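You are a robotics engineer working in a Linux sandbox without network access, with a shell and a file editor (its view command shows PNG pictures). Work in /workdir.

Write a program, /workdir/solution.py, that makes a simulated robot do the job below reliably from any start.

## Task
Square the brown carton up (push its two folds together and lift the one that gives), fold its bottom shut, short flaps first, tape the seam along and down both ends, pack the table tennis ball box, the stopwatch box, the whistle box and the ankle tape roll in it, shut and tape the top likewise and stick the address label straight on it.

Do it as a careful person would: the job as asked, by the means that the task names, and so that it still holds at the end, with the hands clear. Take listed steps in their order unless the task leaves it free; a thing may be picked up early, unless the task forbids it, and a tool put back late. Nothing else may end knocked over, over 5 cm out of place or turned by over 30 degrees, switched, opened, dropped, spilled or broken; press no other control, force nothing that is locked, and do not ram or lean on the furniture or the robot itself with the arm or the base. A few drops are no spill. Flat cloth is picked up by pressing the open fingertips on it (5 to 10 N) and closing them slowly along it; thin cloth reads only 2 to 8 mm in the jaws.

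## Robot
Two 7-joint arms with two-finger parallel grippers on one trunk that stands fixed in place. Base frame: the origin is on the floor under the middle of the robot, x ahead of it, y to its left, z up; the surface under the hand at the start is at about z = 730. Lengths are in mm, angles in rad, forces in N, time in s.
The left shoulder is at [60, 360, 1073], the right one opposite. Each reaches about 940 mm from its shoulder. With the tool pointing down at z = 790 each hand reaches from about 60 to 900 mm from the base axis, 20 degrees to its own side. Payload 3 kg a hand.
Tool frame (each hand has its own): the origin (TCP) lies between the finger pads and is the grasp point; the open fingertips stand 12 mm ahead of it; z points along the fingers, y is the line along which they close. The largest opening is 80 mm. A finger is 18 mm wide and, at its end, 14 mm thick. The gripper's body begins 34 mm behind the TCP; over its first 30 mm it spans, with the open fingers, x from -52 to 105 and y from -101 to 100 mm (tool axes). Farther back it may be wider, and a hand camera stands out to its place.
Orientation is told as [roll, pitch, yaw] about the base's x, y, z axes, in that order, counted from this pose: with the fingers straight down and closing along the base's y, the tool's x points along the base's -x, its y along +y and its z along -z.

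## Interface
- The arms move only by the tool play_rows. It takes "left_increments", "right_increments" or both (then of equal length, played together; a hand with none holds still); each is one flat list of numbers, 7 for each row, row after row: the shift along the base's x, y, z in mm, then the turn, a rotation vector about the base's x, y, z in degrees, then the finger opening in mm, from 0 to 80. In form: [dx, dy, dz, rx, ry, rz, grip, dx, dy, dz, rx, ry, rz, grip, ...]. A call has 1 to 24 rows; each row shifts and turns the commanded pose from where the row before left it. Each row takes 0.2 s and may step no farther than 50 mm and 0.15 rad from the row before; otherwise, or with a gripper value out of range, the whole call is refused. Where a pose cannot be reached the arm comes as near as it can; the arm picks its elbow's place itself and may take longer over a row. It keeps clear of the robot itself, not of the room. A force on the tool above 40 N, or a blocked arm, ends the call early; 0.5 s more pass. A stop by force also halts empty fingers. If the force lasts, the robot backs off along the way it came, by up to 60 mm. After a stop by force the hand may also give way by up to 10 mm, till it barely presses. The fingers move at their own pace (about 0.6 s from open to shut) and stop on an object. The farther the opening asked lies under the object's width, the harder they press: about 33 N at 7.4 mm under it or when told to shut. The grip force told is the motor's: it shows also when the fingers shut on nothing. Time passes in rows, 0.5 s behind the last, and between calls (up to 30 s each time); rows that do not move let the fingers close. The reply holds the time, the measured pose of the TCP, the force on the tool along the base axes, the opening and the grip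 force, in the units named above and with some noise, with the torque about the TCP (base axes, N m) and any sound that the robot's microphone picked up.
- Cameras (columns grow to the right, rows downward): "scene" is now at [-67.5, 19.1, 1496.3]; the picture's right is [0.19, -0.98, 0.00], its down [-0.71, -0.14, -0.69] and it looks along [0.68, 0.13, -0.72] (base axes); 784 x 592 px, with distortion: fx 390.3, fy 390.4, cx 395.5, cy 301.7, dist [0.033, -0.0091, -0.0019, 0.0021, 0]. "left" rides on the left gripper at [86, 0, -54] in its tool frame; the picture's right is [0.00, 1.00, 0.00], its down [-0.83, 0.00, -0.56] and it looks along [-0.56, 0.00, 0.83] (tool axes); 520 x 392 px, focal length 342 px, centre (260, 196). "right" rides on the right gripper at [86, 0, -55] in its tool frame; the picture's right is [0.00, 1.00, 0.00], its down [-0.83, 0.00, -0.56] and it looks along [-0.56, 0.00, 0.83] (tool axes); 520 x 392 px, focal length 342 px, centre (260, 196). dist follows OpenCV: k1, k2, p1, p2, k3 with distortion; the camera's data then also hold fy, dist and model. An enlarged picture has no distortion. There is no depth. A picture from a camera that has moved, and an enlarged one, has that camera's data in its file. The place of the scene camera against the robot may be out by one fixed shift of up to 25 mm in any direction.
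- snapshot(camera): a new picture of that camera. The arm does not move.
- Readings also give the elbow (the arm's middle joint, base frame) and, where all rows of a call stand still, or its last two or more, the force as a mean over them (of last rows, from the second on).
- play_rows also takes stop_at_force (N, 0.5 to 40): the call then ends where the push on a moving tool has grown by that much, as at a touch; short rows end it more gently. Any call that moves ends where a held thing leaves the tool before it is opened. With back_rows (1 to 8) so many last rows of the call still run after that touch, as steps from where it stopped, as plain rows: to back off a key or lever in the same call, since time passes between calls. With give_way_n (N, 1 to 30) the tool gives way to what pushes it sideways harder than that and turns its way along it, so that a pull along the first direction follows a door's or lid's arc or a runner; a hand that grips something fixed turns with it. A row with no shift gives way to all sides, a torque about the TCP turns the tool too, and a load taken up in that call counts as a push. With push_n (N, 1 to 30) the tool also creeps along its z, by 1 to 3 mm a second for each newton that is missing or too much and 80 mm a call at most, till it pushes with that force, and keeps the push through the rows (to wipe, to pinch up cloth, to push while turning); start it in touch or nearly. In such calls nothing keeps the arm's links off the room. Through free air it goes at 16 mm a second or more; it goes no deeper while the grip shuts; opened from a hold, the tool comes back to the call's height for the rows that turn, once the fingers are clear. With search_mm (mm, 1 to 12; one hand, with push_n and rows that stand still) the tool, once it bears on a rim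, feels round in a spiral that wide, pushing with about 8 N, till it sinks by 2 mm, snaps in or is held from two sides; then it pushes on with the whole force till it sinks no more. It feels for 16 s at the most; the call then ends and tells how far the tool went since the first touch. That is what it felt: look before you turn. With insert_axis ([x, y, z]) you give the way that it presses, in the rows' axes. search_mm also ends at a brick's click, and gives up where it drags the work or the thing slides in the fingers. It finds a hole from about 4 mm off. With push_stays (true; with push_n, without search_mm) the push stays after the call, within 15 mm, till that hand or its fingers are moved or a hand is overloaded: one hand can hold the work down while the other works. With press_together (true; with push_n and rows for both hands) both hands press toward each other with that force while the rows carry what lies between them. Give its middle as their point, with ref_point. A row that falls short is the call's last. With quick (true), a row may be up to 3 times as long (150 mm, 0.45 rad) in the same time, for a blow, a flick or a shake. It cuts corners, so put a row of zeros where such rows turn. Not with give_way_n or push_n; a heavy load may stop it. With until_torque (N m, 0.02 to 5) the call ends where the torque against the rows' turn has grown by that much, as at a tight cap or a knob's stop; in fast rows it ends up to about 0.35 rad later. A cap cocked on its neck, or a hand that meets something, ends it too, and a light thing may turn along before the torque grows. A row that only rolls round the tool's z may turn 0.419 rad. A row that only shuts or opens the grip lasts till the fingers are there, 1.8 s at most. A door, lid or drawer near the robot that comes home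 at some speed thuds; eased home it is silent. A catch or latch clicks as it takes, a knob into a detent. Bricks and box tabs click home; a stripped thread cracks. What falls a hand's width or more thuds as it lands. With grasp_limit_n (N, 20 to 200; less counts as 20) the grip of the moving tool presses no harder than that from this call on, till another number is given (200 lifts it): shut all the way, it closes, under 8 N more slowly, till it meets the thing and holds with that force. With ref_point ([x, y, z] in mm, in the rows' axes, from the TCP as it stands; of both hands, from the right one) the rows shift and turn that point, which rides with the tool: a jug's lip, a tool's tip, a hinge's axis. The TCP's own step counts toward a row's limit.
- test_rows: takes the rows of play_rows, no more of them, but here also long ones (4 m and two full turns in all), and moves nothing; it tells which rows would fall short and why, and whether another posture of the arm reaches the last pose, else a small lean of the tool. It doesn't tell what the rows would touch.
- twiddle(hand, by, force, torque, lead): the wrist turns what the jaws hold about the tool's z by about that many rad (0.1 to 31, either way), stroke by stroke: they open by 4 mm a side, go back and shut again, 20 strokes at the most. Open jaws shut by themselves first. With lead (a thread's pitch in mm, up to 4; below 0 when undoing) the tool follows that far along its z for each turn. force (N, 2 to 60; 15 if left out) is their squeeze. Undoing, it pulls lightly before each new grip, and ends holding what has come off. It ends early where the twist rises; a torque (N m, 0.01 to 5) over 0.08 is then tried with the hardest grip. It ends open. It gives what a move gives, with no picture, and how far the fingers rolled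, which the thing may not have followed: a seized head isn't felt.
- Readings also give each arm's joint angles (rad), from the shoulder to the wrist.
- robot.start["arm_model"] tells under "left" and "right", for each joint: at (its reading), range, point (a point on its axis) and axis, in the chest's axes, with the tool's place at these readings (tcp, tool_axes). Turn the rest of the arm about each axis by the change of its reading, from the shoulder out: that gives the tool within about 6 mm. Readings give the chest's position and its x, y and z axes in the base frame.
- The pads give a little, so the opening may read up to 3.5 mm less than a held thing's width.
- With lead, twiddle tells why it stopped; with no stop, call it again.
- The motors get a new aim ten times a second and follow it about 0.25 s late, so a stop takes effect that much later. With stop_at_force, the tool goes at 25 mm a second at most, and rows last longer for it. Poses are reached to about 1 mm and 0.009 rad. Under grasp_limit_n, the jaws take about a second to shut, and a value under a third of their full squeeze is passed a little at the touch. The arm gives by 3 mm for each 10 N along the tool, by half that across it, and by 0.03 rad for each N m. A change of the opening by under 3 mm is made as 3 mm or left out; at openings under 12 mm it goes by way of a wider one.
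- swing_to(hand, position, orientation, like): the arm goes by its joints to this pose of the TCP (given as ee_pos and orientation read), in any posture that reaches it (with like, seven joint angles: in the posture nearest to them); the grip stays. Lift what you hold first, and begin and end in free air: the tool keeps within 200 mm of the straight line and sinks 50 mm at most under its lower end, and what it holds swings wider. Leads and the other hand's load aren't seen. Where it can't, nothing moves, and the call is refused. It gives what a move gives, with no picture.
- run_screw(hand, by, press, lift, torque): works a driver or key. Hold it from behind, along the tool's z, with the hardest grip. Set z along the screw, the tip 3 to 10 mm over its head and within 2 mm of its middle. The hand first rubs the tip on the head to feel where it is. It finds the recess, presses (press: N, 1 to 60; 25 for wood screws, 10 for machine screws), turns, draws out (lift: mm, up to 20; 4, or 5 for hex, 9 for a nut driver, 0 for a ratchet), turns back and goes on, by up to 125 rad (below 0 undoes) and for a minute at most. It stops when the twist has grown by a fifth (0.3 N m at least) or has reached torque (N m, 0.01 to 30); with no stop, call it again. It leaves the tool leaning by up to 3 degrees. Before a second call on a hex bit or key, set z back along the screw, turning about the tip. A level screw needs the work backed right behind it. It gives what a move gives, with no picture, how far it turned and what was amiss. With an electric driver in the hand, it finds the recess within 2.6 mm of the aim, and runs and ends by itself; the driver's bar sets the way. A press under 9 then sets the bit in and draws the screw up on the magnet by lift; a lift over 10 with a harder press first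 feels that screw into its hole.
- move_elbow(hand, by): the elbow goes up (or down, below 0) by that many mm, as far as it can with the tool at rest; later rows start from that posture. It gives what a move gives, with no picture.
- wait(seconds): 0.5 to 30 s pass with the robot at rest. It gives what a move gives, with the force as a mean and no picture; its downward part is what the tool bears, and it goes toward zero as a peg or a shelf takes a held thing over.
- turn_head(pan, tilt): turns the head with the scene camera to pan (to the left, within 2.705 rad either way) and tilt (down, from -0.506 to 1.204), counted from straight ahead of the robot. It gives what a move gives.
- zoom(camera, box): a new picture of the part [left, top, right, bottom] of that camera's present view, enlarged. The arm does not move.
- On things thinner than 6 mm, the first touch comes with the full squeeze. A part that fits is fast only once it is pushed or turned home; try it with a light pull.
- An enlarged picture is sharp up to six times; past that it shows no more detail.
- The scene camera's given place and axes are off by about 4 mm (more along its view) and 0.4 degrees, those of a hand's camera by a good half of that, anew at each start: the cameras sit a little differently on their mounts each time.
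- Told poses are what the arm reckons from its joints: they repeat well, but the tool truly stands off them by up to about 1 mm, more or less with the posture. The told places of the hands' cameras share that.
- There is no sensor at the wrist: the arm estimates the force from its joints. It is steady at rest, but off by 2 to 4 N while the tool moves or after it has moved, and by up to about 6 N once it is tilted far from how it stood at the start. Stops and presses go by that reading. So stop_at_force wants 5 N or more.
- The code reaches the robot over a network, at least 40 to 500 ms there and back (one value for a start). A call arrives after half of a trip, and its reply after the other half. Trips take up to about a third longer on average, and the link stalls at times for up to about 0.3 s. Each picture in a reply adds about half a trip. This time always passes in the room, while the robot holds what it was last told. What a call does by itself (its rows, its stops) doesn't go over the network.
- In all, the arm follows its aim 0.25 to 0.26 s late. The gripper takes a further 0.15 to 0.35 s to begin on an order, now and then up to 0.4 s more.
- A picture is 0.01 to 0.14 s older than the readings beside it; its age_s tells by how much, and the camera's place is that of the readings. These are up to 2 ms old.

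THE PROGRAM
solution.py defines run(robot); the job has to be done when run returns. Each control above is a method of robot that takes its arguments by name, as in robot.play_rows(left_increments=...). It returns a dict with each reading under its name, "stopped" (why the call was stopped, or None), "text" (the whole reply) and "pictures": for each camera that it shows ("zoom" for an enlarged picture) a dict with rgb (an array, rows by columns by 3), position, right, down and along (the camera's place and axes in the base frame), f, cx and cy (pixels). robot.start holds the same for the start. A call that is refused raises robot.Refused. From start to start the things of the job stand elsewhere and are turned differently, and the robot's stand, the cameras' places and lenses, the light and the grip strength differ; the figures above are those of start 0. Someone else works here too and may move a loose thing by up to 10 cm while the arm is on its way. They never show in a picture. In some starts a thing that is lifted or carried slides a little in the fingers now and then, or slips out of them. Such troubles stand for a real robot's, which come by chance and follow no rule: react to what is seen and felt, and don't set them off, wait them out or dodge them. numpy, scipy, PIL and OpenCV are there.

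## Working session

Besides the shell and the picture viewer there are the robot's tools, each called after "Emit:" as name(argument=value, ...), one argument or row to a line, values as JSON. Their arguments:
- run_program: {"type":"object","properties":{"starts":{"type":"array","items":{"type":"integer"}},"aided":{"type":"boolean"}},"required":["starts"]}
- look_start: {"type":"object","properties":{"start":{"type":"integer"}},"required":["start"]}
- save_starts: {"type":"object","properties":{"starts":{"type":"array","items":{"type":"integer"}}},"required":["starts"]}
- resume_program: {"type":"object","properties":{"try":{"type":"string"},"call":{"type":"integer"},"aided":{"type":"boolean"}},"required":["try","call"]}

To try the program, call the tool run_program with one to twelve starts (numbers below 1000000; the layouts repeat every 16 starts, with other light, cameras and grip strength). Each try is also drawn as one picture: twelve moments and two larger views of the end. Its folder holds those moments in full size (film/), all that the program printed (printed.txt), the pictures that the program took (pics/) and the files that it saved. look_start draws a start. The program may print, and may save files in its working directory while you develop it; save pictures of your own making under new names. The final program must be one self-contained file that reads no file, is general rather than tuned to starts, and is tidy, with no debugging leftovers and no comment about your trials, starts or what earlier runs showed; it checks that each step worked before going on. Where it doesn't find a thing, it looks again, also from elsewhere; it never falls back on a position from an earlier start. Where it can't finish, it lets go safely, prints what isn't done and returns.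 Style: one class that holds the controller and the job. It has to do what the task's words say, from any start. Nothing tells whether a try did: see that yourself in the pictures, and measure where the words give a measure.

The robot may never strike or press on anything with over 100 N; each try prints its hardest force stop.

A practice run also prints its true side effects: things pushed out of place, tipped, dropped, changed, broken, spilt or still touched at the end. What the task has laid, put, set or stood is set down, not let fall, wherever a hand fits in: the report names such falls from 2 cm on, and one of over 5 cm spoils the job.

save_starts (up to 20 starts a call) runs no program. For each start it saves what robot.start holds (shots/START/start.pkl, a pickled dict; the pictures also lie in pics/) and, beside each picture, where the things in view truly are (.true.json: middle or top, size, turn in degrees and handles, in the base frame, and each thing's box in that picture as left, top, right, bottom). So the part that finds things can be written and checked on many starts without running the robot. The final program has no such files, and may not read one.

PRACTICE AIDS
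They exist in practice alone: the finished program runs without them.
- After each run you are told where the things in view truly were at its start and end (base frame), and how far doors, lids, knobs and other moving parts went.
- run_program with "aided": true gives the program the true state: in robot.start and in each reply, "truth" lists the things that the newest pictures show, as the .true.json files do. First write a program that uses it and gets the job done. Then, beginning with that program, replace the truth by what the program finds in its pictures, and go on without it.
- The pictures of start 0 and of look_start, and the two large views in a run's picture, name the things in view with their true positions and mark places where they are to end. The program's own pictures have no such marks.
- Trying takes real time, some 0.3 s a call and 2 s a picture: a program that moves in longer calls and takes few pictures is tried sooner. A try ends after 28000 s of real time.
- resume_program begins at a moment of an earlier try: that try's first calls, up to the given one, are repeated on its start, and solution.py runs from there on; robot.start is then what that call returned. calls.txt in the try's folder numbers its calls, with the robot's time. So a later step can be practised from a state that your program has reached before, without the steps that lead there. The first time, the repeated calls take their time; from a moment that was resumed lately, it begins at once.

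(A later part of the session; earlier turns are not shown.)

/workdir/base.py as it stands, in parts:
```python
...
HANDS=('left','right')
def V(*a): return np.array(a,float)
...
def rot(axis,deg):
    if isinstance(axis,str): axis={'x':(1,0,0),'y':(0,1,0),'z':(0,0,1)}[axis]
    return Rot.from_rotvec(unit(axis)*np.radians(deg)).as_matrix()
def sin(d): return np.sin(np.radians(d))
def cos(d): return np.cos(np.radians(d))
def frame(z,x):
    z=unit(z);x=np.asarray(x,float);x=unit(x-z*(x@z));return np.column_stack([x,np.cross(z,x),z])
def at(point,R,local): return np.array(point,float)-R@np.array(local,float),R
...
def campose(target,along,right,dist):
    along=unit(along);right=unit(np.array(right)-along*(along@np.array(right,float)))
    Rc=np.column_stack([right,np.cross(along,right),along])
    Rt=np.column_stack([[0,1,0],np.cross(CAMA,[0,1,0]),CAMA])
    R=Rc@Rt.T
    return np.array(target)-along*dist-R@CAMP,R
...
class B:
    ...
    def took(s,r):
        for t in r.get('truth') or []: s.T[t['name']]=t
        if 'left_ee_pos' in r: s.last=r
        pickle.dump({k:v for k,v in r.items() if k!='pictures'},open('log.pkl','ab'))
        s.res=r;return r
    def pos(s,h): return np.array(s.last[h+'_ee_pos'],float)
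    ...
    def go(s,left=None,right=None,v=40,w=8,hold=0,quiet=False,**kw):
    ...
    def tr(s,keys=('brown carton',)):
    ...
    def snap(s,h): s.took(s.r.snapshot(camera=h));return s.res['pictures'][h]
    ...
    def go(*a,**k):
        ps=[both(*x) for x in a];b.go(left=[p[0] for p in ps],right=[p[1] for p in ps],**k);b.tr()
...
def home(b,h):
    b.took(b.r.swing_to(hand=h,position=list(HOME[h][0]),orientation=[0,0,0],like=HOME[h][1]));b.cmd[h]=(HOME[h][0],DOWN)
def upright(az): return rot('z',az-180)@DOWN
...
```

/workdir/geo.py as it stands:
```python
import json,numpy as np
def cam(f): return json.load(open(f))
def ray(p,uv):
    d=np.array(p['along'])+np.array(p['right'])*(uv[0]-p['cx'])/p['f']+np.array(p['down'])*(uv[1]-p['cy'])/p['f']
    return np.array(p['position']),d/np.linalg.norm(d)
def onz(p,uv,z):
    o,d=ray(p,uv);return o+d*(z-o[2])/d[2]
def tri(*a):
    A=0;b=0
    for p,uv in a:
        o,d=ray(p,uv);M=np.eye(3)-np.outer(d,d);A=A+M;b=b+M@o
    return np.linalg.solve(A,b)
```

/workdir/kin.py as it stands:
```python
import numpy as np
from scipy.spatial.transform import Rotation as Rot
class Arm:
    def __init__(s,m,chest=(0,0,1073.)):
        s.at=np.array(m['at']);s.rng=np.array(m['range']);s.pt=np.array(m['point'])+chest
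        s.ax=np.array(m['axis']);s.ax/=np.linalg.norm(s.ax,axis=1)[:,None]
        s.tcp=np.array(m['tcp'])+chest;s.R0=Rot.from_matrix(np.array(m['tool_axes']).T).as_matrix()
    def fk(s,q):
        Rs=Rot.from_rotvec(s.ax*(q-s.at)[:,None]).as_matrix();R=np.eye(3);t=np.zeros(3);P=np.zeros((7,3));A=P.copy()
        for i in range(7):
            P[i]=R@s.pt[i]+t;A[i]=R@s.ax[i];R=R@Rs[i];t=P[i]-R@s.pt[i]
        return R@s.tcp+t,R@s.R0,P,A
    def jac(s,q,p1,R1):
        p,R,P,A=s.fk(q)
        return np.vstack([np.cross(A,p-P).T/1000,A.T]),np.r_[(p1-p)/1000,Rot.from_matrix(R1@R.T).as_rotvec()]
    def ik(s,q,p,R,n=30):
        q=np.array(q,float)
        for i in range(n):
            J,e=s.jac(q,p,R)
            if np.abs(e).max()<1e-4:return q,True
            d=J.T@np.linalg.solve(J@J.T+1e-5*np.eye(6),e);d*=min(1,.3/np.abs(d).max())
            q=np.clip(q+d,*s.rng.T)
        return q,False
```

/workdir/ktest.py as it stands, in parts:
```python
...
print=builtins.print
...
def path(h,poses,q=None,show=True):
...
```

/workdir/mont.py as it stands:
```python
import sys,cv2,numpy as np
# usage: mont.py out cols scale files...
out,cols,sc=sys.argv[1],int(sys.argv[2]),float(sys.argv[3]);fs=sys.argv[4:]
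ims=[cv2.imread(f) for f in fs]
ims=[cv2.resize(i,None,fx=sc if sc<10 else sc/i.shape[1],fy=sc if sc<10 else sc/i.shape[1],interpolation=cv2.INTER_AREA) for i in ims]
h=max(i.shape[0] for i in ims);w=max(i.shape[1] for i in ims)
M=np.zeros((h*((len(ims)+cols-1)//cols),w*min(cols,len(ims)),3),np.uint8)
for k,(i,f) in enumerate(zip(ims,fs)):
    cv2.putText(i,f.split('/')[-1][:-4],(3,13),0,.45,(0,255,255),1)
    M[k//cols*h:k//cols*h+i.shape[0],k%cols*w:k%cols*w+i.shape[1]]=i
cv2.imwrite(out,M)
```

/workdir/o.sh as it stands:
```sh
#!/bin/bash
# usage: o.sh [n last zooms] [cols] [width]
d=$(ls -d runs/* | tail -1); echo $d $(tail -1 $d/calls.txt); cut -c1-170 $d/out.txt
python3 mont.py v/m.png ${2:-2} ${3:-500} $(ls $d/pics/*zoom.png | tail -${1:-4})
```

View /workdir/v/m.png

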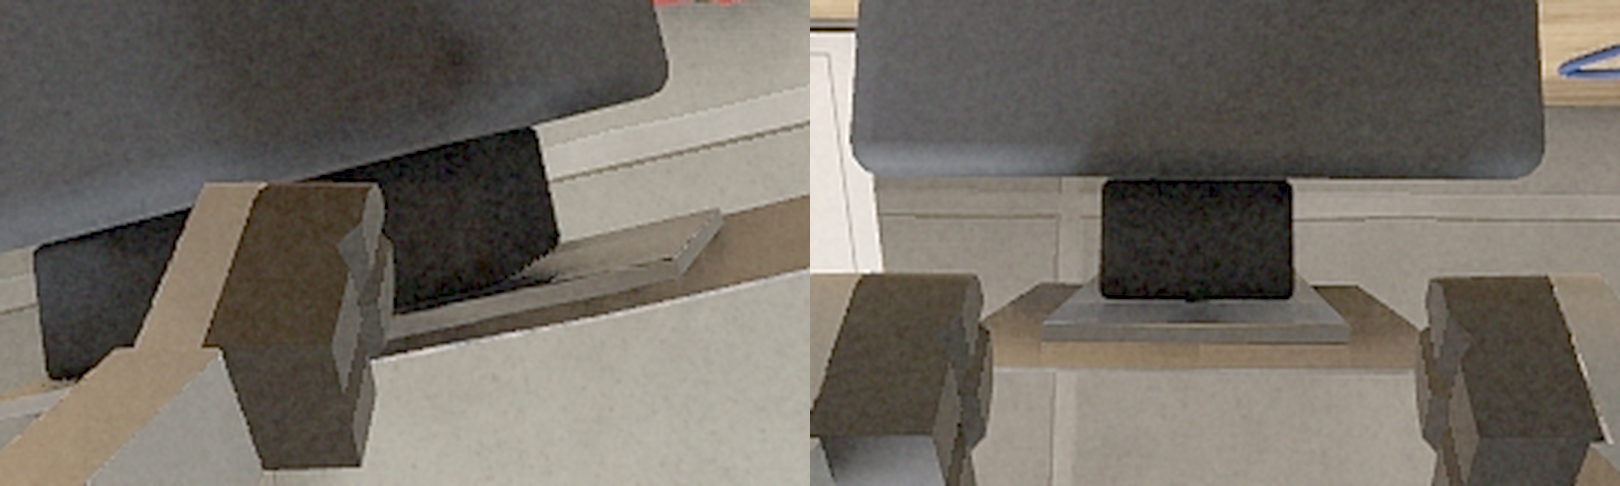

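```bash
cd /workdir && cat > t1.py <<'EOF'
from geo import *
a=cam('runs/035_start1/pics/368_left.json');b=cam('runs/035_start1/pics/371_left.json')
A=lambda x,y:(a,(x/3+60,y/3+230));Bb=lambda x,y:(b,((x-810)/3+130,y/3+200))
print('plate front right top',tri(A(679,275),Bb(1042,341)),'left',tri(A(722,224),Bb(1349,342)))
print('post front right bottom',tri(A(505,135),Bb(1103,180)))
print('body front left top',tri(A(668,85),Bb(1545,170)))
print(onz(*Bb(1200,368),805),onz(*Bb(1034,284),805),onz(*Bb(1361,285),805))
from ktest import *
for X in (545,650,800):
  print(X)
  for s in (1,-1):
    R=frame([cos(45),0,-sin(45)],[0,s,0])
    P=V(X,295,805)
    for k in (1,-1):
      print('cam',s,'via',k);q=path('left',[(P+V(0,0,100),rot('z',k*70)@R),(P+V(0,0,100),rot('z',k*35)@R),],show=False)
      path('left',[(P,R),(V(530,10,850),rot('z',15)@R)],q)
EOF
python3 t1.py
```

```text
plate front right top [762.22383445 271.11581166 804.95024325] left [762.43741999 320.59161903 805.0893603 ]
post front right bottom [785.76635925 278.20479537 779.6478205 ]
body front left top [772.45735866 357.03431089 777.22502076]
[742.02573503 296.7332322  805.        ] [860.11163777 253.9263754  805.        ] [861.02390552 337.32013377 805.        ]
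545
cam 1 via 1
left [545. 295. 805.] True [-0.41  0.4   0.49  2.44 -2.79  0.48  1.15] elbow [ 250.  401. 1335.]
left [530.  10. 850.] True [ 0.1   0.53  0.67  2.18 -1.7   0.9   0.75] elbow [ 269.  287. 1313.]
cam 1 via -1
left [545. 295. 805.] False [ 2.86 -0.65 -2.69  2.68  0.35 -0.58 -1.84] elbow [ 310.  394. 1280.]
left [530.  10. 850.] False [ 2.86 -0.82 -2.34  2.17  1.23 -0.58 -1.95] elbow [ 337.  378. 1245.]
cam -1 via 1
left [545. 295. 805.] True [-1.2  -1.73  2.01  2.55  2.62  0.9   0.66] elbow [ 19.  47. 989.]
left [530.  10. 850.] True [-1.03 -1.45  1.93  2.18  1.37  0.46  1.99] elbow [ -37.   48. 1082.]
cam -1 via -1
left [545. 295. 805.] False [ 1.35  0.74 -0.98  2.42  2.86  0.43 -0.56] elbow [ 182.  134. 1275.]
left [530.  10. 850.] False [ 1.54  0.99 -0.79  1.67  2.86 -0.48  0.03] elbow [ 127.   66. 1199.]
650
cam 1 via 1
left [650. 295. 805.] True [-0.32  0.59  0.38  2.08 -2.67  0.32  0.97] elbow [ 297.  406. 1293.]
left [530.  10. 850.] True [ 0.2   0.5   0.56  2.18 -1.67  0.84  0.76] elbow [ 259.  275. 1318.]
cam 1 via -1
left [650. 295. 805.] False [ 1.02  0.81 -0.79  2.07  2.7   0.3  -3.64] elbow [ 252.  163. 1249.]
left [530.  10. 850.] True [ 1.54  0.99 -0.79  1.67  2.86 -0.48 -3.11] elbow [ 127.   66. 1199.]
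cam -1 via 1
left [650. 295. 805.] True [-1.53 -1.73  1.89  2.24  2.52  0.86  0.62] elbow [125.  49. 998.]
left [530.  10. 850.] True [-1.03 -1.45  1.93  2.18  1.36  0.45  1.99] elbow [ -37.   48. 1084.]
cam -1 via -1
left [650. 295. 805.] False [ 0.82  0.7  -0.63  2.04  2.86  0.25 -0.81] elbow [ 269.  206. 1271.]
left [530.  10. 850.] False [ 1.54  0.99 -0.79  1.67  2.86 -0.48  0.03] elbow [ 127.   66. 1199.]
800
cam 1 via 1
left [800. 295. 805.] True [-0.12  0.91  0.14  1.48 -2.15  0.06  0.48] elbow [ 359.  385. 1202.]
left [530.  10. 850.] True [ 0.32  0.47  0.44  2.18 -1.63  0.79  0.76] elbow [ 248.  262. 1322.]
cam 1 via -1
left [800. 295. 805.] True [ 0.38  0.97 -0.22  1.38  2.37 -0.06 -3.64] elbow [ 351.  264. 1185.]
left [530.  10. 850.] True [ 1.54  0.99 -0.79  1.67  2.86 -0.48 -3.11] elbow [ 127.   66. 1199.]
cam -1 via 1
left [800. 295. 805.] True [ 1.16  1.67 -1.3   1.68  2.31  0.7   0.68] elbow [ 257.  105. 1019.]
left [530.  10. 850.] True [ 2.1   1.42 -1.2   2.19  1.34  0.43  2.  ] elbow [ -34.   48. 1090.]
cam -1 via -1
left [800. 295. 805.] True [ 0.34  0.97 -0.19  1.35  2.48 -0.09 -0.64] elbow [ 354.  273. 1185.]
left [530.  10. 850.] True [ 1.54  0.99 -0.79  1.67  2.86 -0.48  0.03] elbow [ 127.   66. 1199.]
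```

```bash
cd /workdir
cat base.py > solution.py && cat >> solution.py <<'EOF'
def main(b):
    b.see((800,295,800),110,keys=('label',));t=b.T['address label'];L=rot('z',t['yaw']+90);E=V(*t['centre'])+L@V(-57,0,0)
    R=L@frame([cos(40),0,-sin(40)],[0,1,0])
    def tip(x,z,g): return (*at(E+L@V(x,0,z),R,[0,g/2,12]),g)
    def see(): b.see(b.pos('left')+V(40,0,-20),110,keys=('address',))
    b.go(right=[(V(650,-80,950),rot('x',30)@upright(90)),campose(E+V(50,0,30),V(.15,1,-.5),V(-1,0,0),380) if 0 else (V(700,20,900),rot('x',40)@upright(-100))])
    b.go(left=[(E+V(-30,0,130),rot('z',70)@R,24),(E+V(-30,0,100),rot('z',35)@R),tip(-15,40,24),tip(-5,6,24)])
    b.go(left=[tip(14,6,24),tip(14,1,24)],v=5);b.snap('left');see()
    b.go(left=[tip(14,1,g) for g in (20,16,12,8,4,0)],hold=2,grasp_limit_n=20);b.snap('left');see();b.snap('right')
    for x,z in((15,15),(20,35),(28,55),(40,80),(45,120)):
        b.go(left=tip(x,z,0),v=6);b.snap('left');b.tr(('address',))
    see();b.snap('right')
EOF
```

```text
(no output)
```

Emit:
resume_program(
  try="033_start1",
  call=300,
  aided=true,
)

```text
start 1: the program ran to its end; ended at 543 s after 24 calls; force stops 0; side effects: parcel label is still touched; picture: runs/037_start1/film.png
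truly, at the start (base frame, mm): brown carton middle [658.0, 55.0, 732.0], turned -90.0 degrees; table tennis ball box middle [514.0, 314.0, 761.0], turned 95.0 degrees; brown carton inside top [613.0, 55.0, 813.0], turned -90.0 degrees; stopwatch box middle [590.0, 366.0, 755.0], turned 95.0 degrees; whistle box middle [595.0, 256.0, 754.0], turned 95.0 degrees; ankle tape roll middle [666.0, 293.0, 759.0], turned 95.0 degrees; address label middle [797.0, 295.0, 805.0], turned -90.0 degrees; gear board middle [589.0, 321.0, 735.0], turned 95.0 degrees; brown carton back bottom flap middle [567.0, -105.0, 741.0], turned to 0.0 degrees (shut 90.0, open 0.0); brown carton right bottom flap middle [571.0, -135.0, 735.0], turned to -0.0 degrees (shut 90.0, open 0.0); brown carton back wall middle [658.0, -105.0, 741.0], turned to 178.0 degrees (shut 90.0, open 0.0); brown carton front bottom flap middle [567.0, 55.0, 732.0], turned to 0.0 degrees (shut 90.0, open 0.0); brown carton left bottom flap middle [571.0, 85.0, 738.0], turned to 0.0 degrees (shut 90.0, open 0.0); brown carton back top flap middle [749.0, -105.0, 741.0], turned to 0.0 degrees (shut 90.0, open 0.0); brown carton left wall middle [658.0, 85.0, 738.0], turned to 2.0 degrees (shut 90.0, open 0.0); red tape gun middle [661.0, -335.0, 769.0], turned 0.0 degrees
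truly, at the end (base frame, mm): brown carton middle [551.0, 57.0, 782.0], turned 16.0 degrees; address label middle [815.0, 295.0, 889.0], turned -90.0 degrees; brown carton right top flap middle [641.0, -3.0, 829.0], turned to 90.0 degrees (shut 90.0, open 0.0); brown carton right wall middle [680.0, 8.0, 782.0], turned to 90.1 degrees (shut 90.0, open 0.0); brown carton front top flap middle [562.0, 17.0, 833.0], turned to 90.3 degrees (shut 90.0, open 0.0); brown carton back top flap middle [584.0, -62.0, 833.0], turned to 90.3 degrees (shut 90.0, open 0.0); label feeder middle [823.0, 295.0, 767.0], turned -90.0 degrees; brown carton back wall middle [595.0, -101.0, 782.0], turned to 89.9 degrees (shut 90.0, open 0.0); brown carton left top flap middle [504.0, -42.0, 829.0], turned to 90.0 degrees (shut 90.0, open 0.0); blue plug middle [763.0, 454.0, 737.0], turned 90.0 degrees; brown carton left wall middle [465.0, -53.0, 782.0], turned to 90.1 degrees (shut 90.0, open 0.0); gear board middle [589.0, 321.0, 735.0], turned 95.0 degrees; blue plug middle [763.0, 486.0, 737.0], turned 90.0 degrees; yellow plug middle [763.0, 514.0, 737.0], turned 90.0 degrees; blue lead middle [933.0, 470.0, 733.0]; yellow plug middle [763.0, 546.0, 737.0], turned 90.0 degrees
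truly, parts that move: brown carton back bottom flap turns from 90 (shut) to 0 (open) degrees: 0 at the start, 0 to 0 on the way, 0 at the end; brown carton right bottom flap turns from 90 (shut) to 0 (open) degrees: -0 at the start, -0 to -0 on the way, -0 at the end; brown carton back wall turns from 90 (shut) to 0 (open) degrees: 178 at the start, 89.9 to 178 on the way, 89.9 at the end; brown carton front bottom flap turns from 90 (shut) to 0 (open) degrees: 0 at the start, 0 to 90 on the way, 90 at the end; brown carton left bottom flap turns from 90 (shut) to 0 (open) degrees: 0 at the start, 0 to 0 on the way, 0 at the end; brown carton back top flap turns from 90 (shut) to 0 (open) degrees: 0 at the start, 0 to 90.3 on the way, 90.3 at the end; brown carton left wall turns from 90 (shut) to 0 (open) degrees: 2 at the start, 2 to 90.1 on the way, 90.1 at the end; brown carton left top flap turns from 90 (shut) to 0 (open) degrees: 90 at the start, 90 to 90 on the way, 90 at the end
```

```bash
cd /workdir && ./o.sh 12 4 400; d=$(ls -d runs/* | tail -1); python3 mont.py v/m.png 4 400 $(ls $d/pics/*.png | tail -12)
```

```text
runs/037_start1 324 543.1 s snapshot
   T 514.8 address label@[797, 295, 805]y-90.0t0
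R [700.  20. 900.] e [ 0.2 -0.7 -1.1] 0.4 F [1.8, -0.7, 0.3] w 50.1 ey -367 [-0.2  0.9  0.8  1.6  0.   0.6 -1.1]
L [718. 295. 810.] e [-0.4  0.1  0.4] 0.3 F [-2.1, -1.7, -0.9] w 24.1 ey 401 [-0.3  0.7  0.3  1.9 -2.7  0.3  1. ]
L [737. 295. 805.] e [ 0.4 -0.4  0.1] 0.3 F [-0.3, -1.5, -1.6] w 24.1
   T 529.7 address label@[797, 295, 805]y-90.0t0
L [745. 295. 814.] e [-0.6 -0.3  5.7] 0.9 F [-6.8, -0.2, 8.5] w 3.9 ey 399 [-0.2  0.7  0.3  1.8 -2.6  0.3  0.9]
   T 532.9 address label@[801, 295, 811]y-90.0t0
L [746. 295. 828.] e [1.3 0.3 2.5] 0.3 F [-0.3, -0.7, -0.1] w 0.3
   T 535.3 address label@[794, 295, 828]y-90.0t39
L [751. 295. 848.] e [-0.3 -0.5  0.5] 0.3 F [-2.1, -1.7, -4.3] w 0.3
   T 536.9 address label@[804, 294, 826]y-90.0t20
L [759. 295. 868.] e [-0.5  0.4  0.4] 0.3 F [-2.2, -2.6, -3.1] w 0.3
   T 538.5 address label@[808, 295, 836]y-90.0t33
L [771. 295. 893.] e [-0.4  0.2  0.2] 0.3 F [0.4, -2.2, -1.3] w 0.3
   T 540.4 address label@[810, 295, 849]y-90.0t51
L [776. 295. 933.] e [-0.5 -0.3  0.7] 0.3 F [0.1, -3.4, -3.9] w 0.3
   T 542.6 address label@[815, 294, 889]y-90.0t51
   T 542.6 address label@[815, 295, 889]y-90.0t51
```

View /workdir/v/m.png

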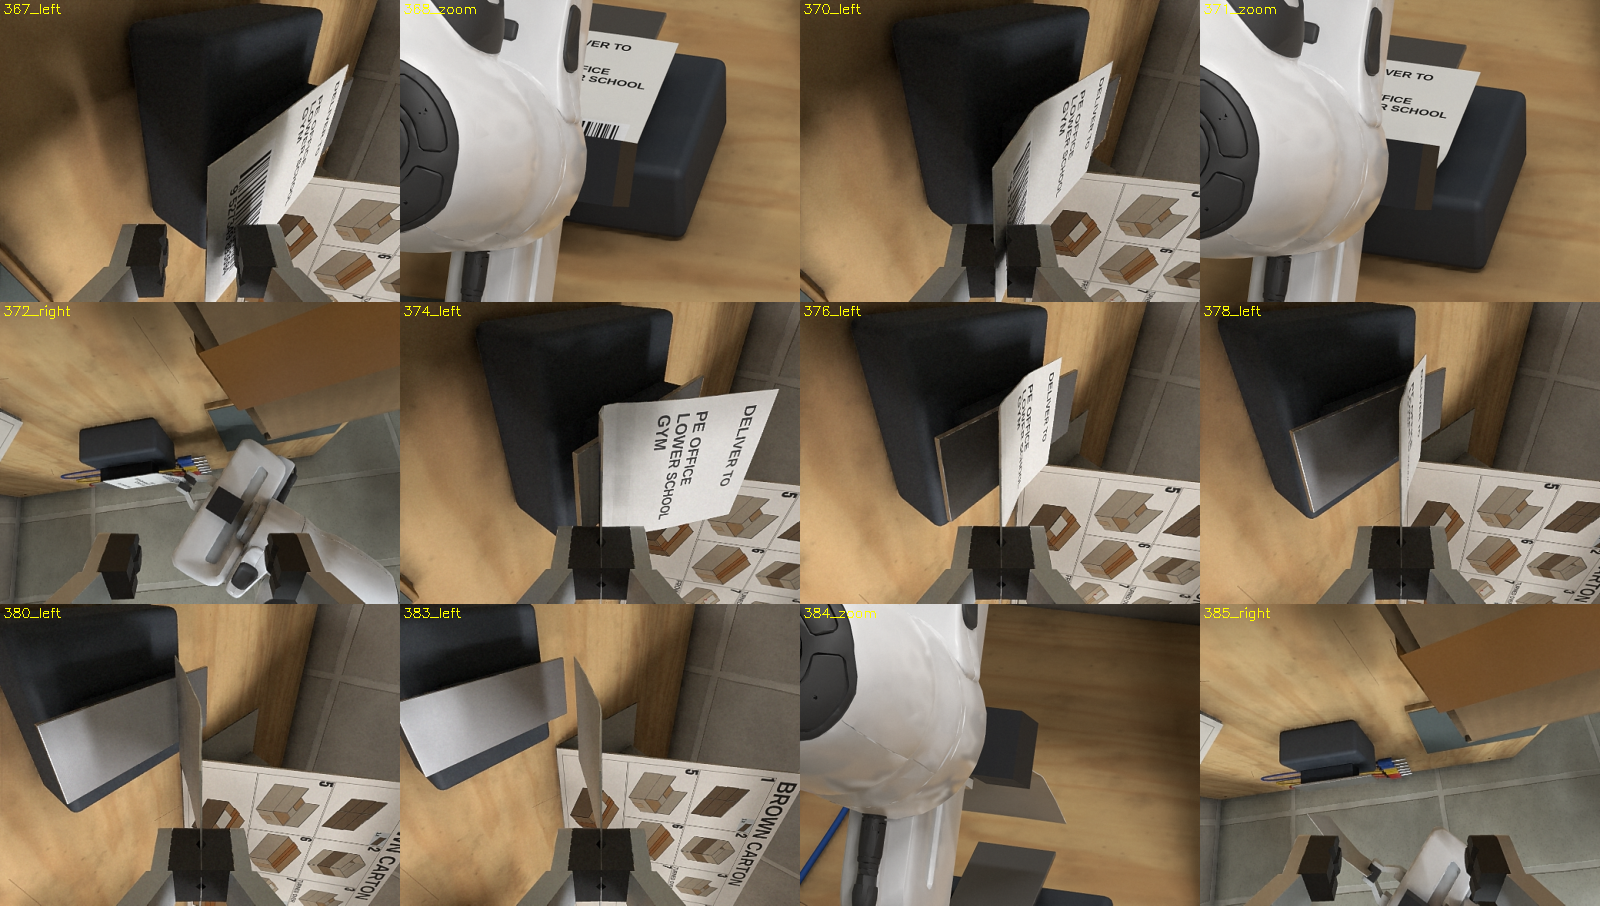

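```bash
cd /workdir && cat base.py > solution.py && cat >> solution.py <<'EOF'
def main(b):
    M=rot('z',16);c=V(551,57,782)+M@V(0,-81.75,47);E=c+M@V(-57,38,6)
    R=M@frame([cos(48),0,-sin(48)],[0,1,0])
    def tip(x,z,g=0): return (*at(E+M@V(x,0,z),R,[0,-g/2,12]),g)
    def see(): b.snap('left');b.tr(('address',))
    home(b,'right')
    b.go(left=[(b.cmd['left'][0]+Z*40,),tip(55,120)],v=25);see()
    for x,z in((55,85),(42,70),(30,50),(22,30),(19,16)):
        b.go(left=tip(x,z),v=6);see()
    b.go(left=[tip(19,16,g) for g in (4,8,12,16)],hold=2);see()
    b.go(left=tip(5,16,16),v=5);see()
    b.go(left=tip(-15,16,16),v=5);see()
    b.go(left=tip(-40,30,16),v=5);see()
    R=M@upright(90)
    b.go(left=[(E+Z*100,M@rot('z',50)@frame([cos(48),0,-sin(48)],[0,1,0])),(E+M@V(57,0,70),R,0)]);see()
    for x in (95,57,19):
        b.go(left=(E+M@V(x,0,30),),quiet=True);b.go(left=(E+M@V(x,0,7),),v=8);b.go(left=(E+M@V(x,0,30),),quiet=True)
    b.go(left=(E+M@V(57,0,70),));see();home(b,'left');b.see(c,150,keys=('address',))
EOF
```

```text
(no output)
```

Emit:
resume_program(
  try="037_start1",
  call=324,
  aided=true,
)

```text
start 1: the program ran to its end; ended at 584 s after 37 calls; force stops 0; side effects: none; picture: runs/038_start1/film.png
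truly, at the start (base frame, mm): brown carton middle [658.0, 55.0, 732.0], turned -90.0 degrees; table tennis ball box middle [514.0, 314.0, 761.0], turned 95.0 degrees; brown carton inside top [613.0, 55.0, 813.0], turned -90.0 degrees; stopwatch box middle [590.0, 366.0, 755.0], turned 95.0 degrees; whistle box middle [595.0, 256.0, 754.0], turned 95.0 degrees; ankle tape roll middle [666.0, 293.0, 759.0], turned 95.0 degrees; address label middle [797.0, 295.0, 805.0], turned -90.0 degrees; gear board middle [589.0, 321.0, 735.0], turned 95.0 degrees; brown carton back bottom flap middle [567.0, -105.0, 741.0], turned to 0.0 degrees (shut 90.0, open 0.0); brown carton right bottom flap middle [571.0, -135.0, 735.0], turned to -0.0 degrees (shut 90.0, open 0.0); brown carton back wall middle [658.0, -105.0, 741.0], turned to 178.0 degrees (shut 90.0, open 0.0); brown carton front bottom flap middle [567.0, 55.0, 732.0], turned to 0.0 degrees (shut 90.0, open 0.0); brown carton left bottom flap middle [571.0, 85.0, 738.0], turned to 0.0 degrees (shut 90.0, open 0.0); brown carton back top flap middle [749.0, -105.0, 741.0], turned to 0.0 degrees (shut 90.0, open 0.0); brown carton left wall middle [658.0, 85.0, 738.0], turned to 2.0 degrees (shut 90.0, open 0.0); red tape gun middle [661.0, -335.0, 769.0], turned 0.0 degrees
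truly, at the end (base frame, mm): brown carton middle [552.0, 56.0, 782.0], turned 16.0 degrees; address label middle [568.0, 15.0, 835.0], turned -74.0 degrees; gear board middle [589.0, 321.0, 735.0], turned 95.0 degrees; brown carton left top flap middle [506.0, -42.0, 829.0], turned to 90.0 degrees (shut 90.0, open 0.0); brown carton back top flap middle [585.0, -62.0, 833.0], turned to 90.2 degrees (shut 90.0, open 0.0); red tape gun middle [660.0, -337.0, 769.0], turned 0.0 degrees; brown carton back wall middle [596.0, -101.0, 782.0], turned to 89.9 degrees (shut 90.0, open 0.0); brown carton left wall middle [466.0, -53.0, 782.0], turned to 90.1 degrees (shut 90.0, open 0.0); tape gun board middle [668.0, -340.0, 735.0], turned -90.0 degrees; brown carton front top flap middle [563.0, 17.0, 833.0], turned to 90.3 degrees (shut 90.0, open 0.0)
truly, parts that move: brown carton back bottom flap turns from 90 (shut) to 0 (open) degrees: 0 at the start, 0 to 0 on the way, 0 at the end; brown carton right bottom flap turns from 90 (shut) to 0 (open) degrees: -0 at the start, -0 to -0 on the way, -0 at the end; brown carton back wall turns from 90 (shut) to 0 (open) degrees: 178 at the start, 89.9 to 178 on the way, 89.9 at the end; brown carton front bottom flap turns from 90 (shut) to 0 (open) degrees: 0 at the start, 0 to 90 on the way, 90 at the end; brown carton left bottom flap turns from 90 (shut) to 0 (open) degrees: 0 at the start, 0 to 89.7 on the way, 89.7 at the end; brown carton back top flap turns from 90 (shut) to 0 (open) degrees: 0 at the start, 0 to 90.3 on the way, 90.2 at the end; brown carton left wall turns from 90 (shut) to 0 (open) degrees: 2 at the start, 2 to 90.1 on the way, 90.1 at the end; brown carton left top flap turns from 90 (shut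) to 0 (open) degrees: 90 at the start, 90 to 90 on the way, 90 at the end
```

```bash
cd /workdir && ./o.sh 12 4 400; d=$(ls -d runs/* | tail -1); python3 mont.py v/m.png 4 400 $(ls $d/pics/*.png | tail -12)
```

```text
runs/038_start1 361 583.4 s zoom
L [553.  12. 964.] e [-0.  -0.8  0.3] 0.3 F [-0.8, -0.8, -2.7] w 0.3 ey 267 [ 0.6  0.2  0.1  2.2 -1.2  0.7  0.4]
   T 550.5 address label@[587, 21, 916]y-74.0t56
L [553.  12. 929.] e [ 0.4 -0.4  0.5] 0.3 F [0.1, -2.0, -0.5] w 0.3
   T 552.5 address label@[587, 21, 881]y-74.0t56
L [541.   9. 914.] e [-0.1 -0.5 -0.1] 0.3 F [-1.2, -1.7, -1.3] w 0.3
   T 554.1 address label@[582, 20, 873]y-74.0t43
L [529.   5. 894.] e [ 0.  -0.6 -0.1] 0.3 F [0.0, -1.7, -2.0] w 0.3
   T 555.8 address label@[576, 18, 863]y-74.0t29
L [522.   3. 874.] e [ 0.6 -0.5  0.3] 0.2 F [0.6, -2.3, 0.6] w 0.3
   T 557.4 address label@[572, 17, 853]y-74.0t11
L [519.   2. 860.] e [ 0.4 -0.5  4.2] 0.5 F [-2.0, 3.5, 10.4] w 0.3
   T 558.8 address label@[570, 16, 848]y-74.0t1
L [525.   4. 865.] e [-0.2 -1.4 -0.2] 0.2 F [-2.0, -0.9, -2.6] w 15.7 ey 228 [ 0.7  0.4 -0.   2.2 -1.4  0.6  0.6]
   T 560.9 address label@[572, 16, 846]y-74.0t0
L [511.   0. 865.] e [ 0.2 -1.2 -0.2] 0.2 F [-0.5, -1.6, -3.7] w 15.7
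   T 562.3 address label@[568, 15, 835]y-74.0t0
L [492.  -5. 865.] e [ 0.1 -1.6 -0.1] 0.2 F [-0.1, -3.0, -1.0] w 15.7
   T 563.9 address label@[568, 15, 835]y-74.0t0
L [468. -12. 879.] e [ 0.3 -0.3 -0.2] 0.2 F [1.3, -1.9, -2.7] w 15.7
   T 566.0 address label@[568, 15, 835]y-74.0t0
L [563.  15. 905.] e [ 0.2 -0.6  0.4] 0.4 F [-1.9, -1.1, -0.3] w 0.0 ey 277 [ 0.3  0.4  0.3  2.  -0.2  0.8 -0.6]
   T 570.1 address label@[568, 15, 835]y-74.0t0
L [600.  25. 842.] e [ 0.7 -0.4  5.3] 0.3 F [-6.6, -0.1, 11.5] w 0.0
L [563.  15. 842.] e [ 0.3 -1.4  5.2] 0.2 F [-3.6, 3.2, 11.0] w 0.0
L [527.   4. 842.] e [ 0.7 -1.   5.4] 0.3 F [-3.8, 0.9, 12.7] w 0.0
L [563.  15. 905.] e [ 0.2 -1.1 -0.1] 0.4 F [-1.7, -2.8, -1.1] w 0.0 ey 277 [ 0.3  0.4  0.3  2.  -0.2  0.8 -0.6]
   T 580.6 address label@[568, 15, 835]y-74.0t0
   T 583.1 address label@[568, 15, 835]y-74.0t0
```

View /workdir/v/m.png

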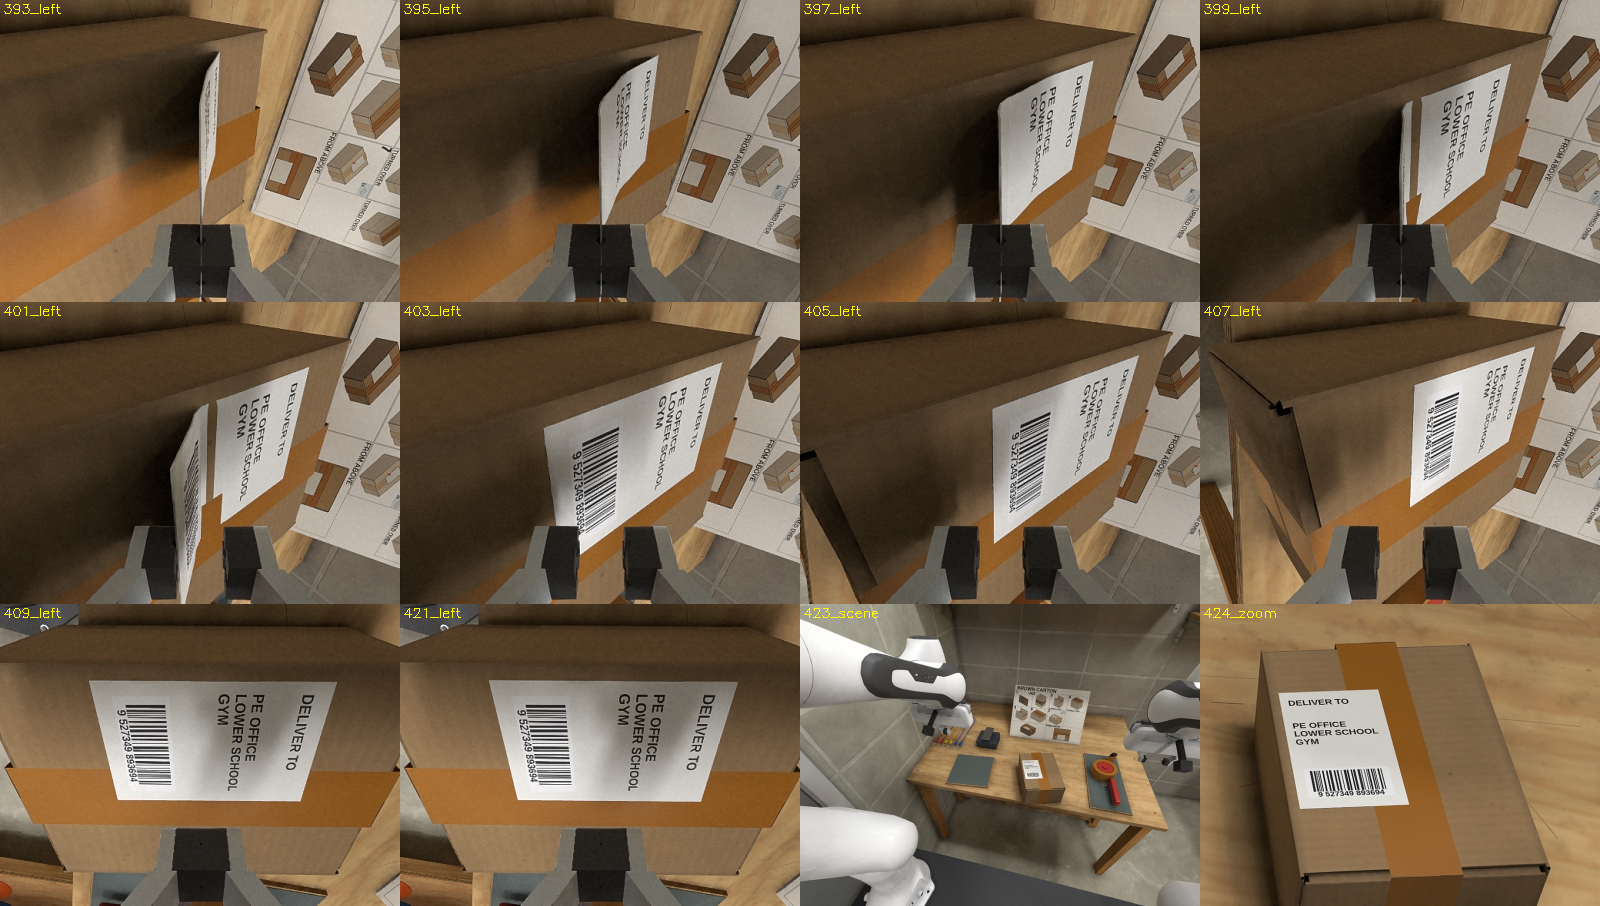

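```bash
cd /workdir
cat > t1.py <<'EOF'
import json,glob,pickle,numpy as np
for s in range(16):
    st=pickle.load(open(f'shots/{s}/start.pkl','rb'))
    T={}
    for f in glob.glob(f'shots/{s}/**/*.true.json',recursive=True):
        d=json.load(open(f));d=d if isinstance(d,list) else d.get('things',d)
        for t in d:T[t['name']]=t
    def f(n): 
        t=T.get(n);return '-' if not t else f"{t['centre'][0]:.0f},{t['centre'][1]:.0f},{t['yaw']:.0f}"
    print(s,'z',T['gear board']['centre'][2],'head',st['head pan, tilt'],'C',f('brown carton'),'gb',f('gear board'),'gun',f('red tape gun'),'tb',f('tape gun board'),'lab',f('address label'),'lf',f('carton leaflet'),'L',np.round(st['left_ee_pos']),np.round(st['right_ee_pos']))
print(sorted(T))
EOF
python3 t1.py
cat base.py > solution.py && cat >> solution.py <<'EOF'
def main(b):
    b.took(b.r.turn_head(pan=0,tilt=.85));print(b.res['pictures'].keys());b.scene=b.r.snapshot(camera='scene')['pictures']['scene'];print(b.scene['position'])
    home(b,'left');home(b,'right')
    for x,y,z,t,az in ((620,130,880,55,90),(620,130,880,55,180),(620,130,880,0,180),(620,130,880,55,0)):
        b.go(left=(V(x,y,z),rot('x',-t)@upright(az)),right=(V(x,-y,z),rot('x',t)@upright(-az)))
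        for h in HANDS:b.see(b.pos(h)+b.R(h)@V(20,0,-40),130,keys=())
        b.go(left=(V(x,y,z),rot('x',-t)@upright(90)),right=(V(x,-y,z),rot('x',t)@upright(-90)),quiet=True)
EOF
```

```text
0 z 735.0 head [0.195, 0.808] C 569,22,-92 gb 535,347,3 gun 607,-352,3 tb - lab 732,255,-88 lf - L [ 434.  416. 1012.] [ 650. -108. 1064.]
1 z 735.0 head [0.223, 0.766] C 658,55,-90 gb 589,321,95 gun 661,-335,0 tb - lab 797,295,-90 lf - L [ 492.  328. 1037.] [ 536. -109. 1067.]
2 z 735.0 head [0.206, 0.853] C 566,-68,17 gb 543,349,-175 gun 617,-356,-8 tb - lab 735,213,-68 lf - L [ 463.  290. 1072.] [ 572. -137. 1008.]
3 z 735.0 head [0.298, 0.819] C 573,62,-75 gb 539,322,-86 gun - tb - lab 736,272,-108 lf - L [ 514.  414. 1054.] [ 599.  -12. 1076.]
4 z 735.0 head [0.501, 0.941] C 410,133,-94 gb 399,401,85 gun - tb - lab 589,260,-70 lf - L [ 331.  452. 1076.] [ 409.   33. 1061.]Traceback (most recent call last):
  File "/workdir/t1.py", line 10, in <module>
    print(s,'z',T['gear board']['centre'][2],'head',st['head pan, tilt'],'C',f('brown carton'),'gb',f('gear board'),'gun',f('red tape gun'),'tb',f('tape gun board'),'lab',f('address label'),'lf',f('carton leaflet'),'L',np.round(st['left_ee_pos']),np.round(st['right_ee_pos']))
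                ~^^^^^^^^^^^^^^
KeyError: 'gear board'
```

Emit:
run_program(
  starts=[0],
  aided=true,
)

```text
start 0: the program ran to its end; ended at 30 s after 18 calls; force stops 0; side effects: none; picture: runs/039_start0/film.png
truly, at the start (base frame, mm): brown carton middle [569.0, 22.0, 732.0], turned -92.0 degrees; table tennis ball box middle [531.0, 422.0, 761.0], turned 3.0 degrees; brown carton inside top [525.0, 24.0, 813.0], turned -92.0 degrees; stopwatch box middle [580.0, 344.0, 755.0], turned 3.0 degrees; whistle box middle [470.0, 344.0, 754.0], turned 3.0 degrees; ankle tape roll middle [504.0, 271.0, 759.0], turned 3.0 degrees; address label middle [732.0, 255.0, 805.0], turned -88.0 degrees; gear board middle [535.0, 347.0, 735.0], turned 3.0 degrees; brown carton back top flap middle [655.0, -140.0, 741.0], turned to 0.0 degrees (shut 90.0, open 0.0); brown carton back wall middle [564.0, -137.0, 741.0], turned to 178.0 degrees (shut 90.0, open 0.0); brown carton front top flap middle [661.0, 19.0, 732.0], turned to 0.0 degrees (shut 90.0, open 0.0); brown carton left top flap middle [658.0, 50.0, 738.0], turned to 0.0 degrees (shut 90.0, open 0.0); brown carton back bottom flap middle [473.0, -134.0, 741.0], turned to 0.0 degrees (shut 90.0, open 0.0); brown carton left wall middle [570.0, 53.0, 738.0], turned to 2.0 degrees (shut 90.0, open 0.0); brown carton right bottom flap middle [476.0, -165.0, 735.0], turned to -0.0 degrees (shut 90.0, open 0.0); red tape gun middle [607.0, -352.0, 769.0], turned 3.0 degrees
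truly, at the end (base frame, mm): brown carton middle [569.0, 22.0, 732.0], turned -92.0 degrees; table tennis ball box middle [531.0, 422.0, 761.0], turned 3.0 degrees; brown carton inside top [525.0, 24.0, 813.0], turned -92.0 degrees; stopwatch box middle [580.0, 344.0, 755.0], turned 3.0 degrees; whistle box middle [470.0, 344.0, 754.0], turned 3.0 degrees; ankle tape roll middle [504.0, 271.0, 759.0], turned 3.0 degrees; address label middle [732.0, 255.0, 805.0], turned -88.0 degrees; brown carton back top flap middle [655.0, -140.0, 741.0], turned to 0.0 degrees (shut 90.0, open 0.0); brown carton back wall middle [564.0, -137.0, 741.0], turned to 178.0 degrees (shut 90.0, open 0.0); brown carton left top flap middle [658.0, 50.0, 738.0], turned to 0.0 degrees (shut 90.0, open 0.0); brown carton left wall middle [570.0, 53.0, 738.0], turned to 2.0 degrees (shut 90.0, open 0.0); brown carton front top flap middle [661.0, 19.0, 732.0], turned to 0.0 degrees (shut 90.0, open 0.0); brown carton back bottom flap middle [473.0, -134.0, 741.0], turned to 0.0 degrees (shut 90.0, open 0.0); brown carton left bottom flap middle [483.0, 55.0, 738.0], turned to 0.0 degrees (shut 90.0, open 0.0); brown carton right bottom flap middle [476.0, -165.0, 735.0], turned to -0.0 degrees (shut 90.0, open 0.0); brown carton front bottom flap middle [478.0, 25.0, 732.0], turned to 0.0 degrees (shut 90.0, open 0.0)
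truly, parts that move: brown carton back top flap turns from 90 (shut) to 0 (open) degrees: 0 at the start, 0 to 0 on the way, 0 at the end; brown carton back wall turns from 90 (shut) to 0 (open) degrees: 178 at the start, 178 to 178 on the way, 178 at the end; brown carton front top flap turns from 90 (shut) to 0 (open) degrees: 0 at the start, 0 to 0 on the way, 0 at the end; brown carton left top flap turns from 90 (shut) to 0 (open) degrees: 0 at the start, 0 to 0 on the way, 0 at the end; brown carton back bottom flap turns from 90 (shut) to 0 (open) degrees: 0 at the start, 0 to 0 on the way, 0 at the end; brown carton left wall turns from 90 (shut) to 0 (open) degrees: 2 at the start, 2 to 2 on the way, 2 at the end; brown carton right bottom flap turns from 90 (shut) to 0 (open) degrees: -0 at the start, -0 to -0 on the way, -0 at the end; brown carton front bottom flap turns from 90 (shut) to 0 (open) degrees: 0 at the start, 0 to 0 on the way, 0 at the end
```

```bash
cd /workdir && ./o.sh 8 4 400 | grep -v "  T"
```

```text
runs/039_start0 18 29.4 s zoom
dict_keys([])
[ -68.5   -0.2 1492.2]
L [620. 130. 880.] e [ 0.3 -0.4 -0.1] 0.2 F [0.9, -1.8, 2.4] w 80.0 ey 313 [ 0.2  0.5 -0.   2.   1.3  1.  -2.4]
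R [ 620. -130.  880.] e [ 0.3  0.  -1. ] 0.1 F [-0.7, -0.3, 2.0] w 80.0 ey -311 [ 0.3  0.5 -0.1  2.   1.3  1.  -2.4]
L [620. 130. 880.] e [ 0.5 -0.4 -0.2] 0.1 F [-1.3, -0.8, 2.4] w 80.0 ey 306 [ 0.3  0.5 -0.1  2.   1.4  1.  -0.8]
R [ 620. -130.  880.] e [ 0.2  0.1 -0.4] 0.2 F [-1.5, -2.5, 1.4] w 80.0 ey -307 [ 0.3  0.5 -0.1  2.   1.4  1.  -0.8]
L [620. 130. 880.] e [0.2 0.  0.4] 0.2 F [-3.7, -0.1, 1.5] w 80.0 ey 207 [ 1.   0.5 -0.6  2.   0.4  0.8  0.1]
R [ 620. -130.  880.] e [ 0.1 -0.3 -0.2] 0.4 F [-1.2, 1.2, 1.0] w 80.0 ey -207 [ 1.   0.5 -0.6  2.   0.4  0.8  0.1]
   ! the left forearm leant on something, up to 33 N | stopped in row 13 (left hand): the arm was blocked (forearm on something outside); the commanded pose is now the me
y", line 268, in main
    b.go(left=(V(x,y,z),rot('x',-t)@upright(az)),right=(V(x,-y,z),rot('x',t)@upright(-az)))
    ~~~~^^^^^^^^^^^^^^^^^^^^^^^^^^^^^^^^^^^^^^^^^^^^^^^^^^^^^^^^^^^^^^^^^^^^^^^^^^^^^^^^^^^
  File "solution.py", line 72, in go
    if 'stop_at_force' not in kw: s.see();raise Exception('stopped')
                                          ^^^^^^^^^^^^^^^^^^^^^^^^^^
Exception: stopped
```

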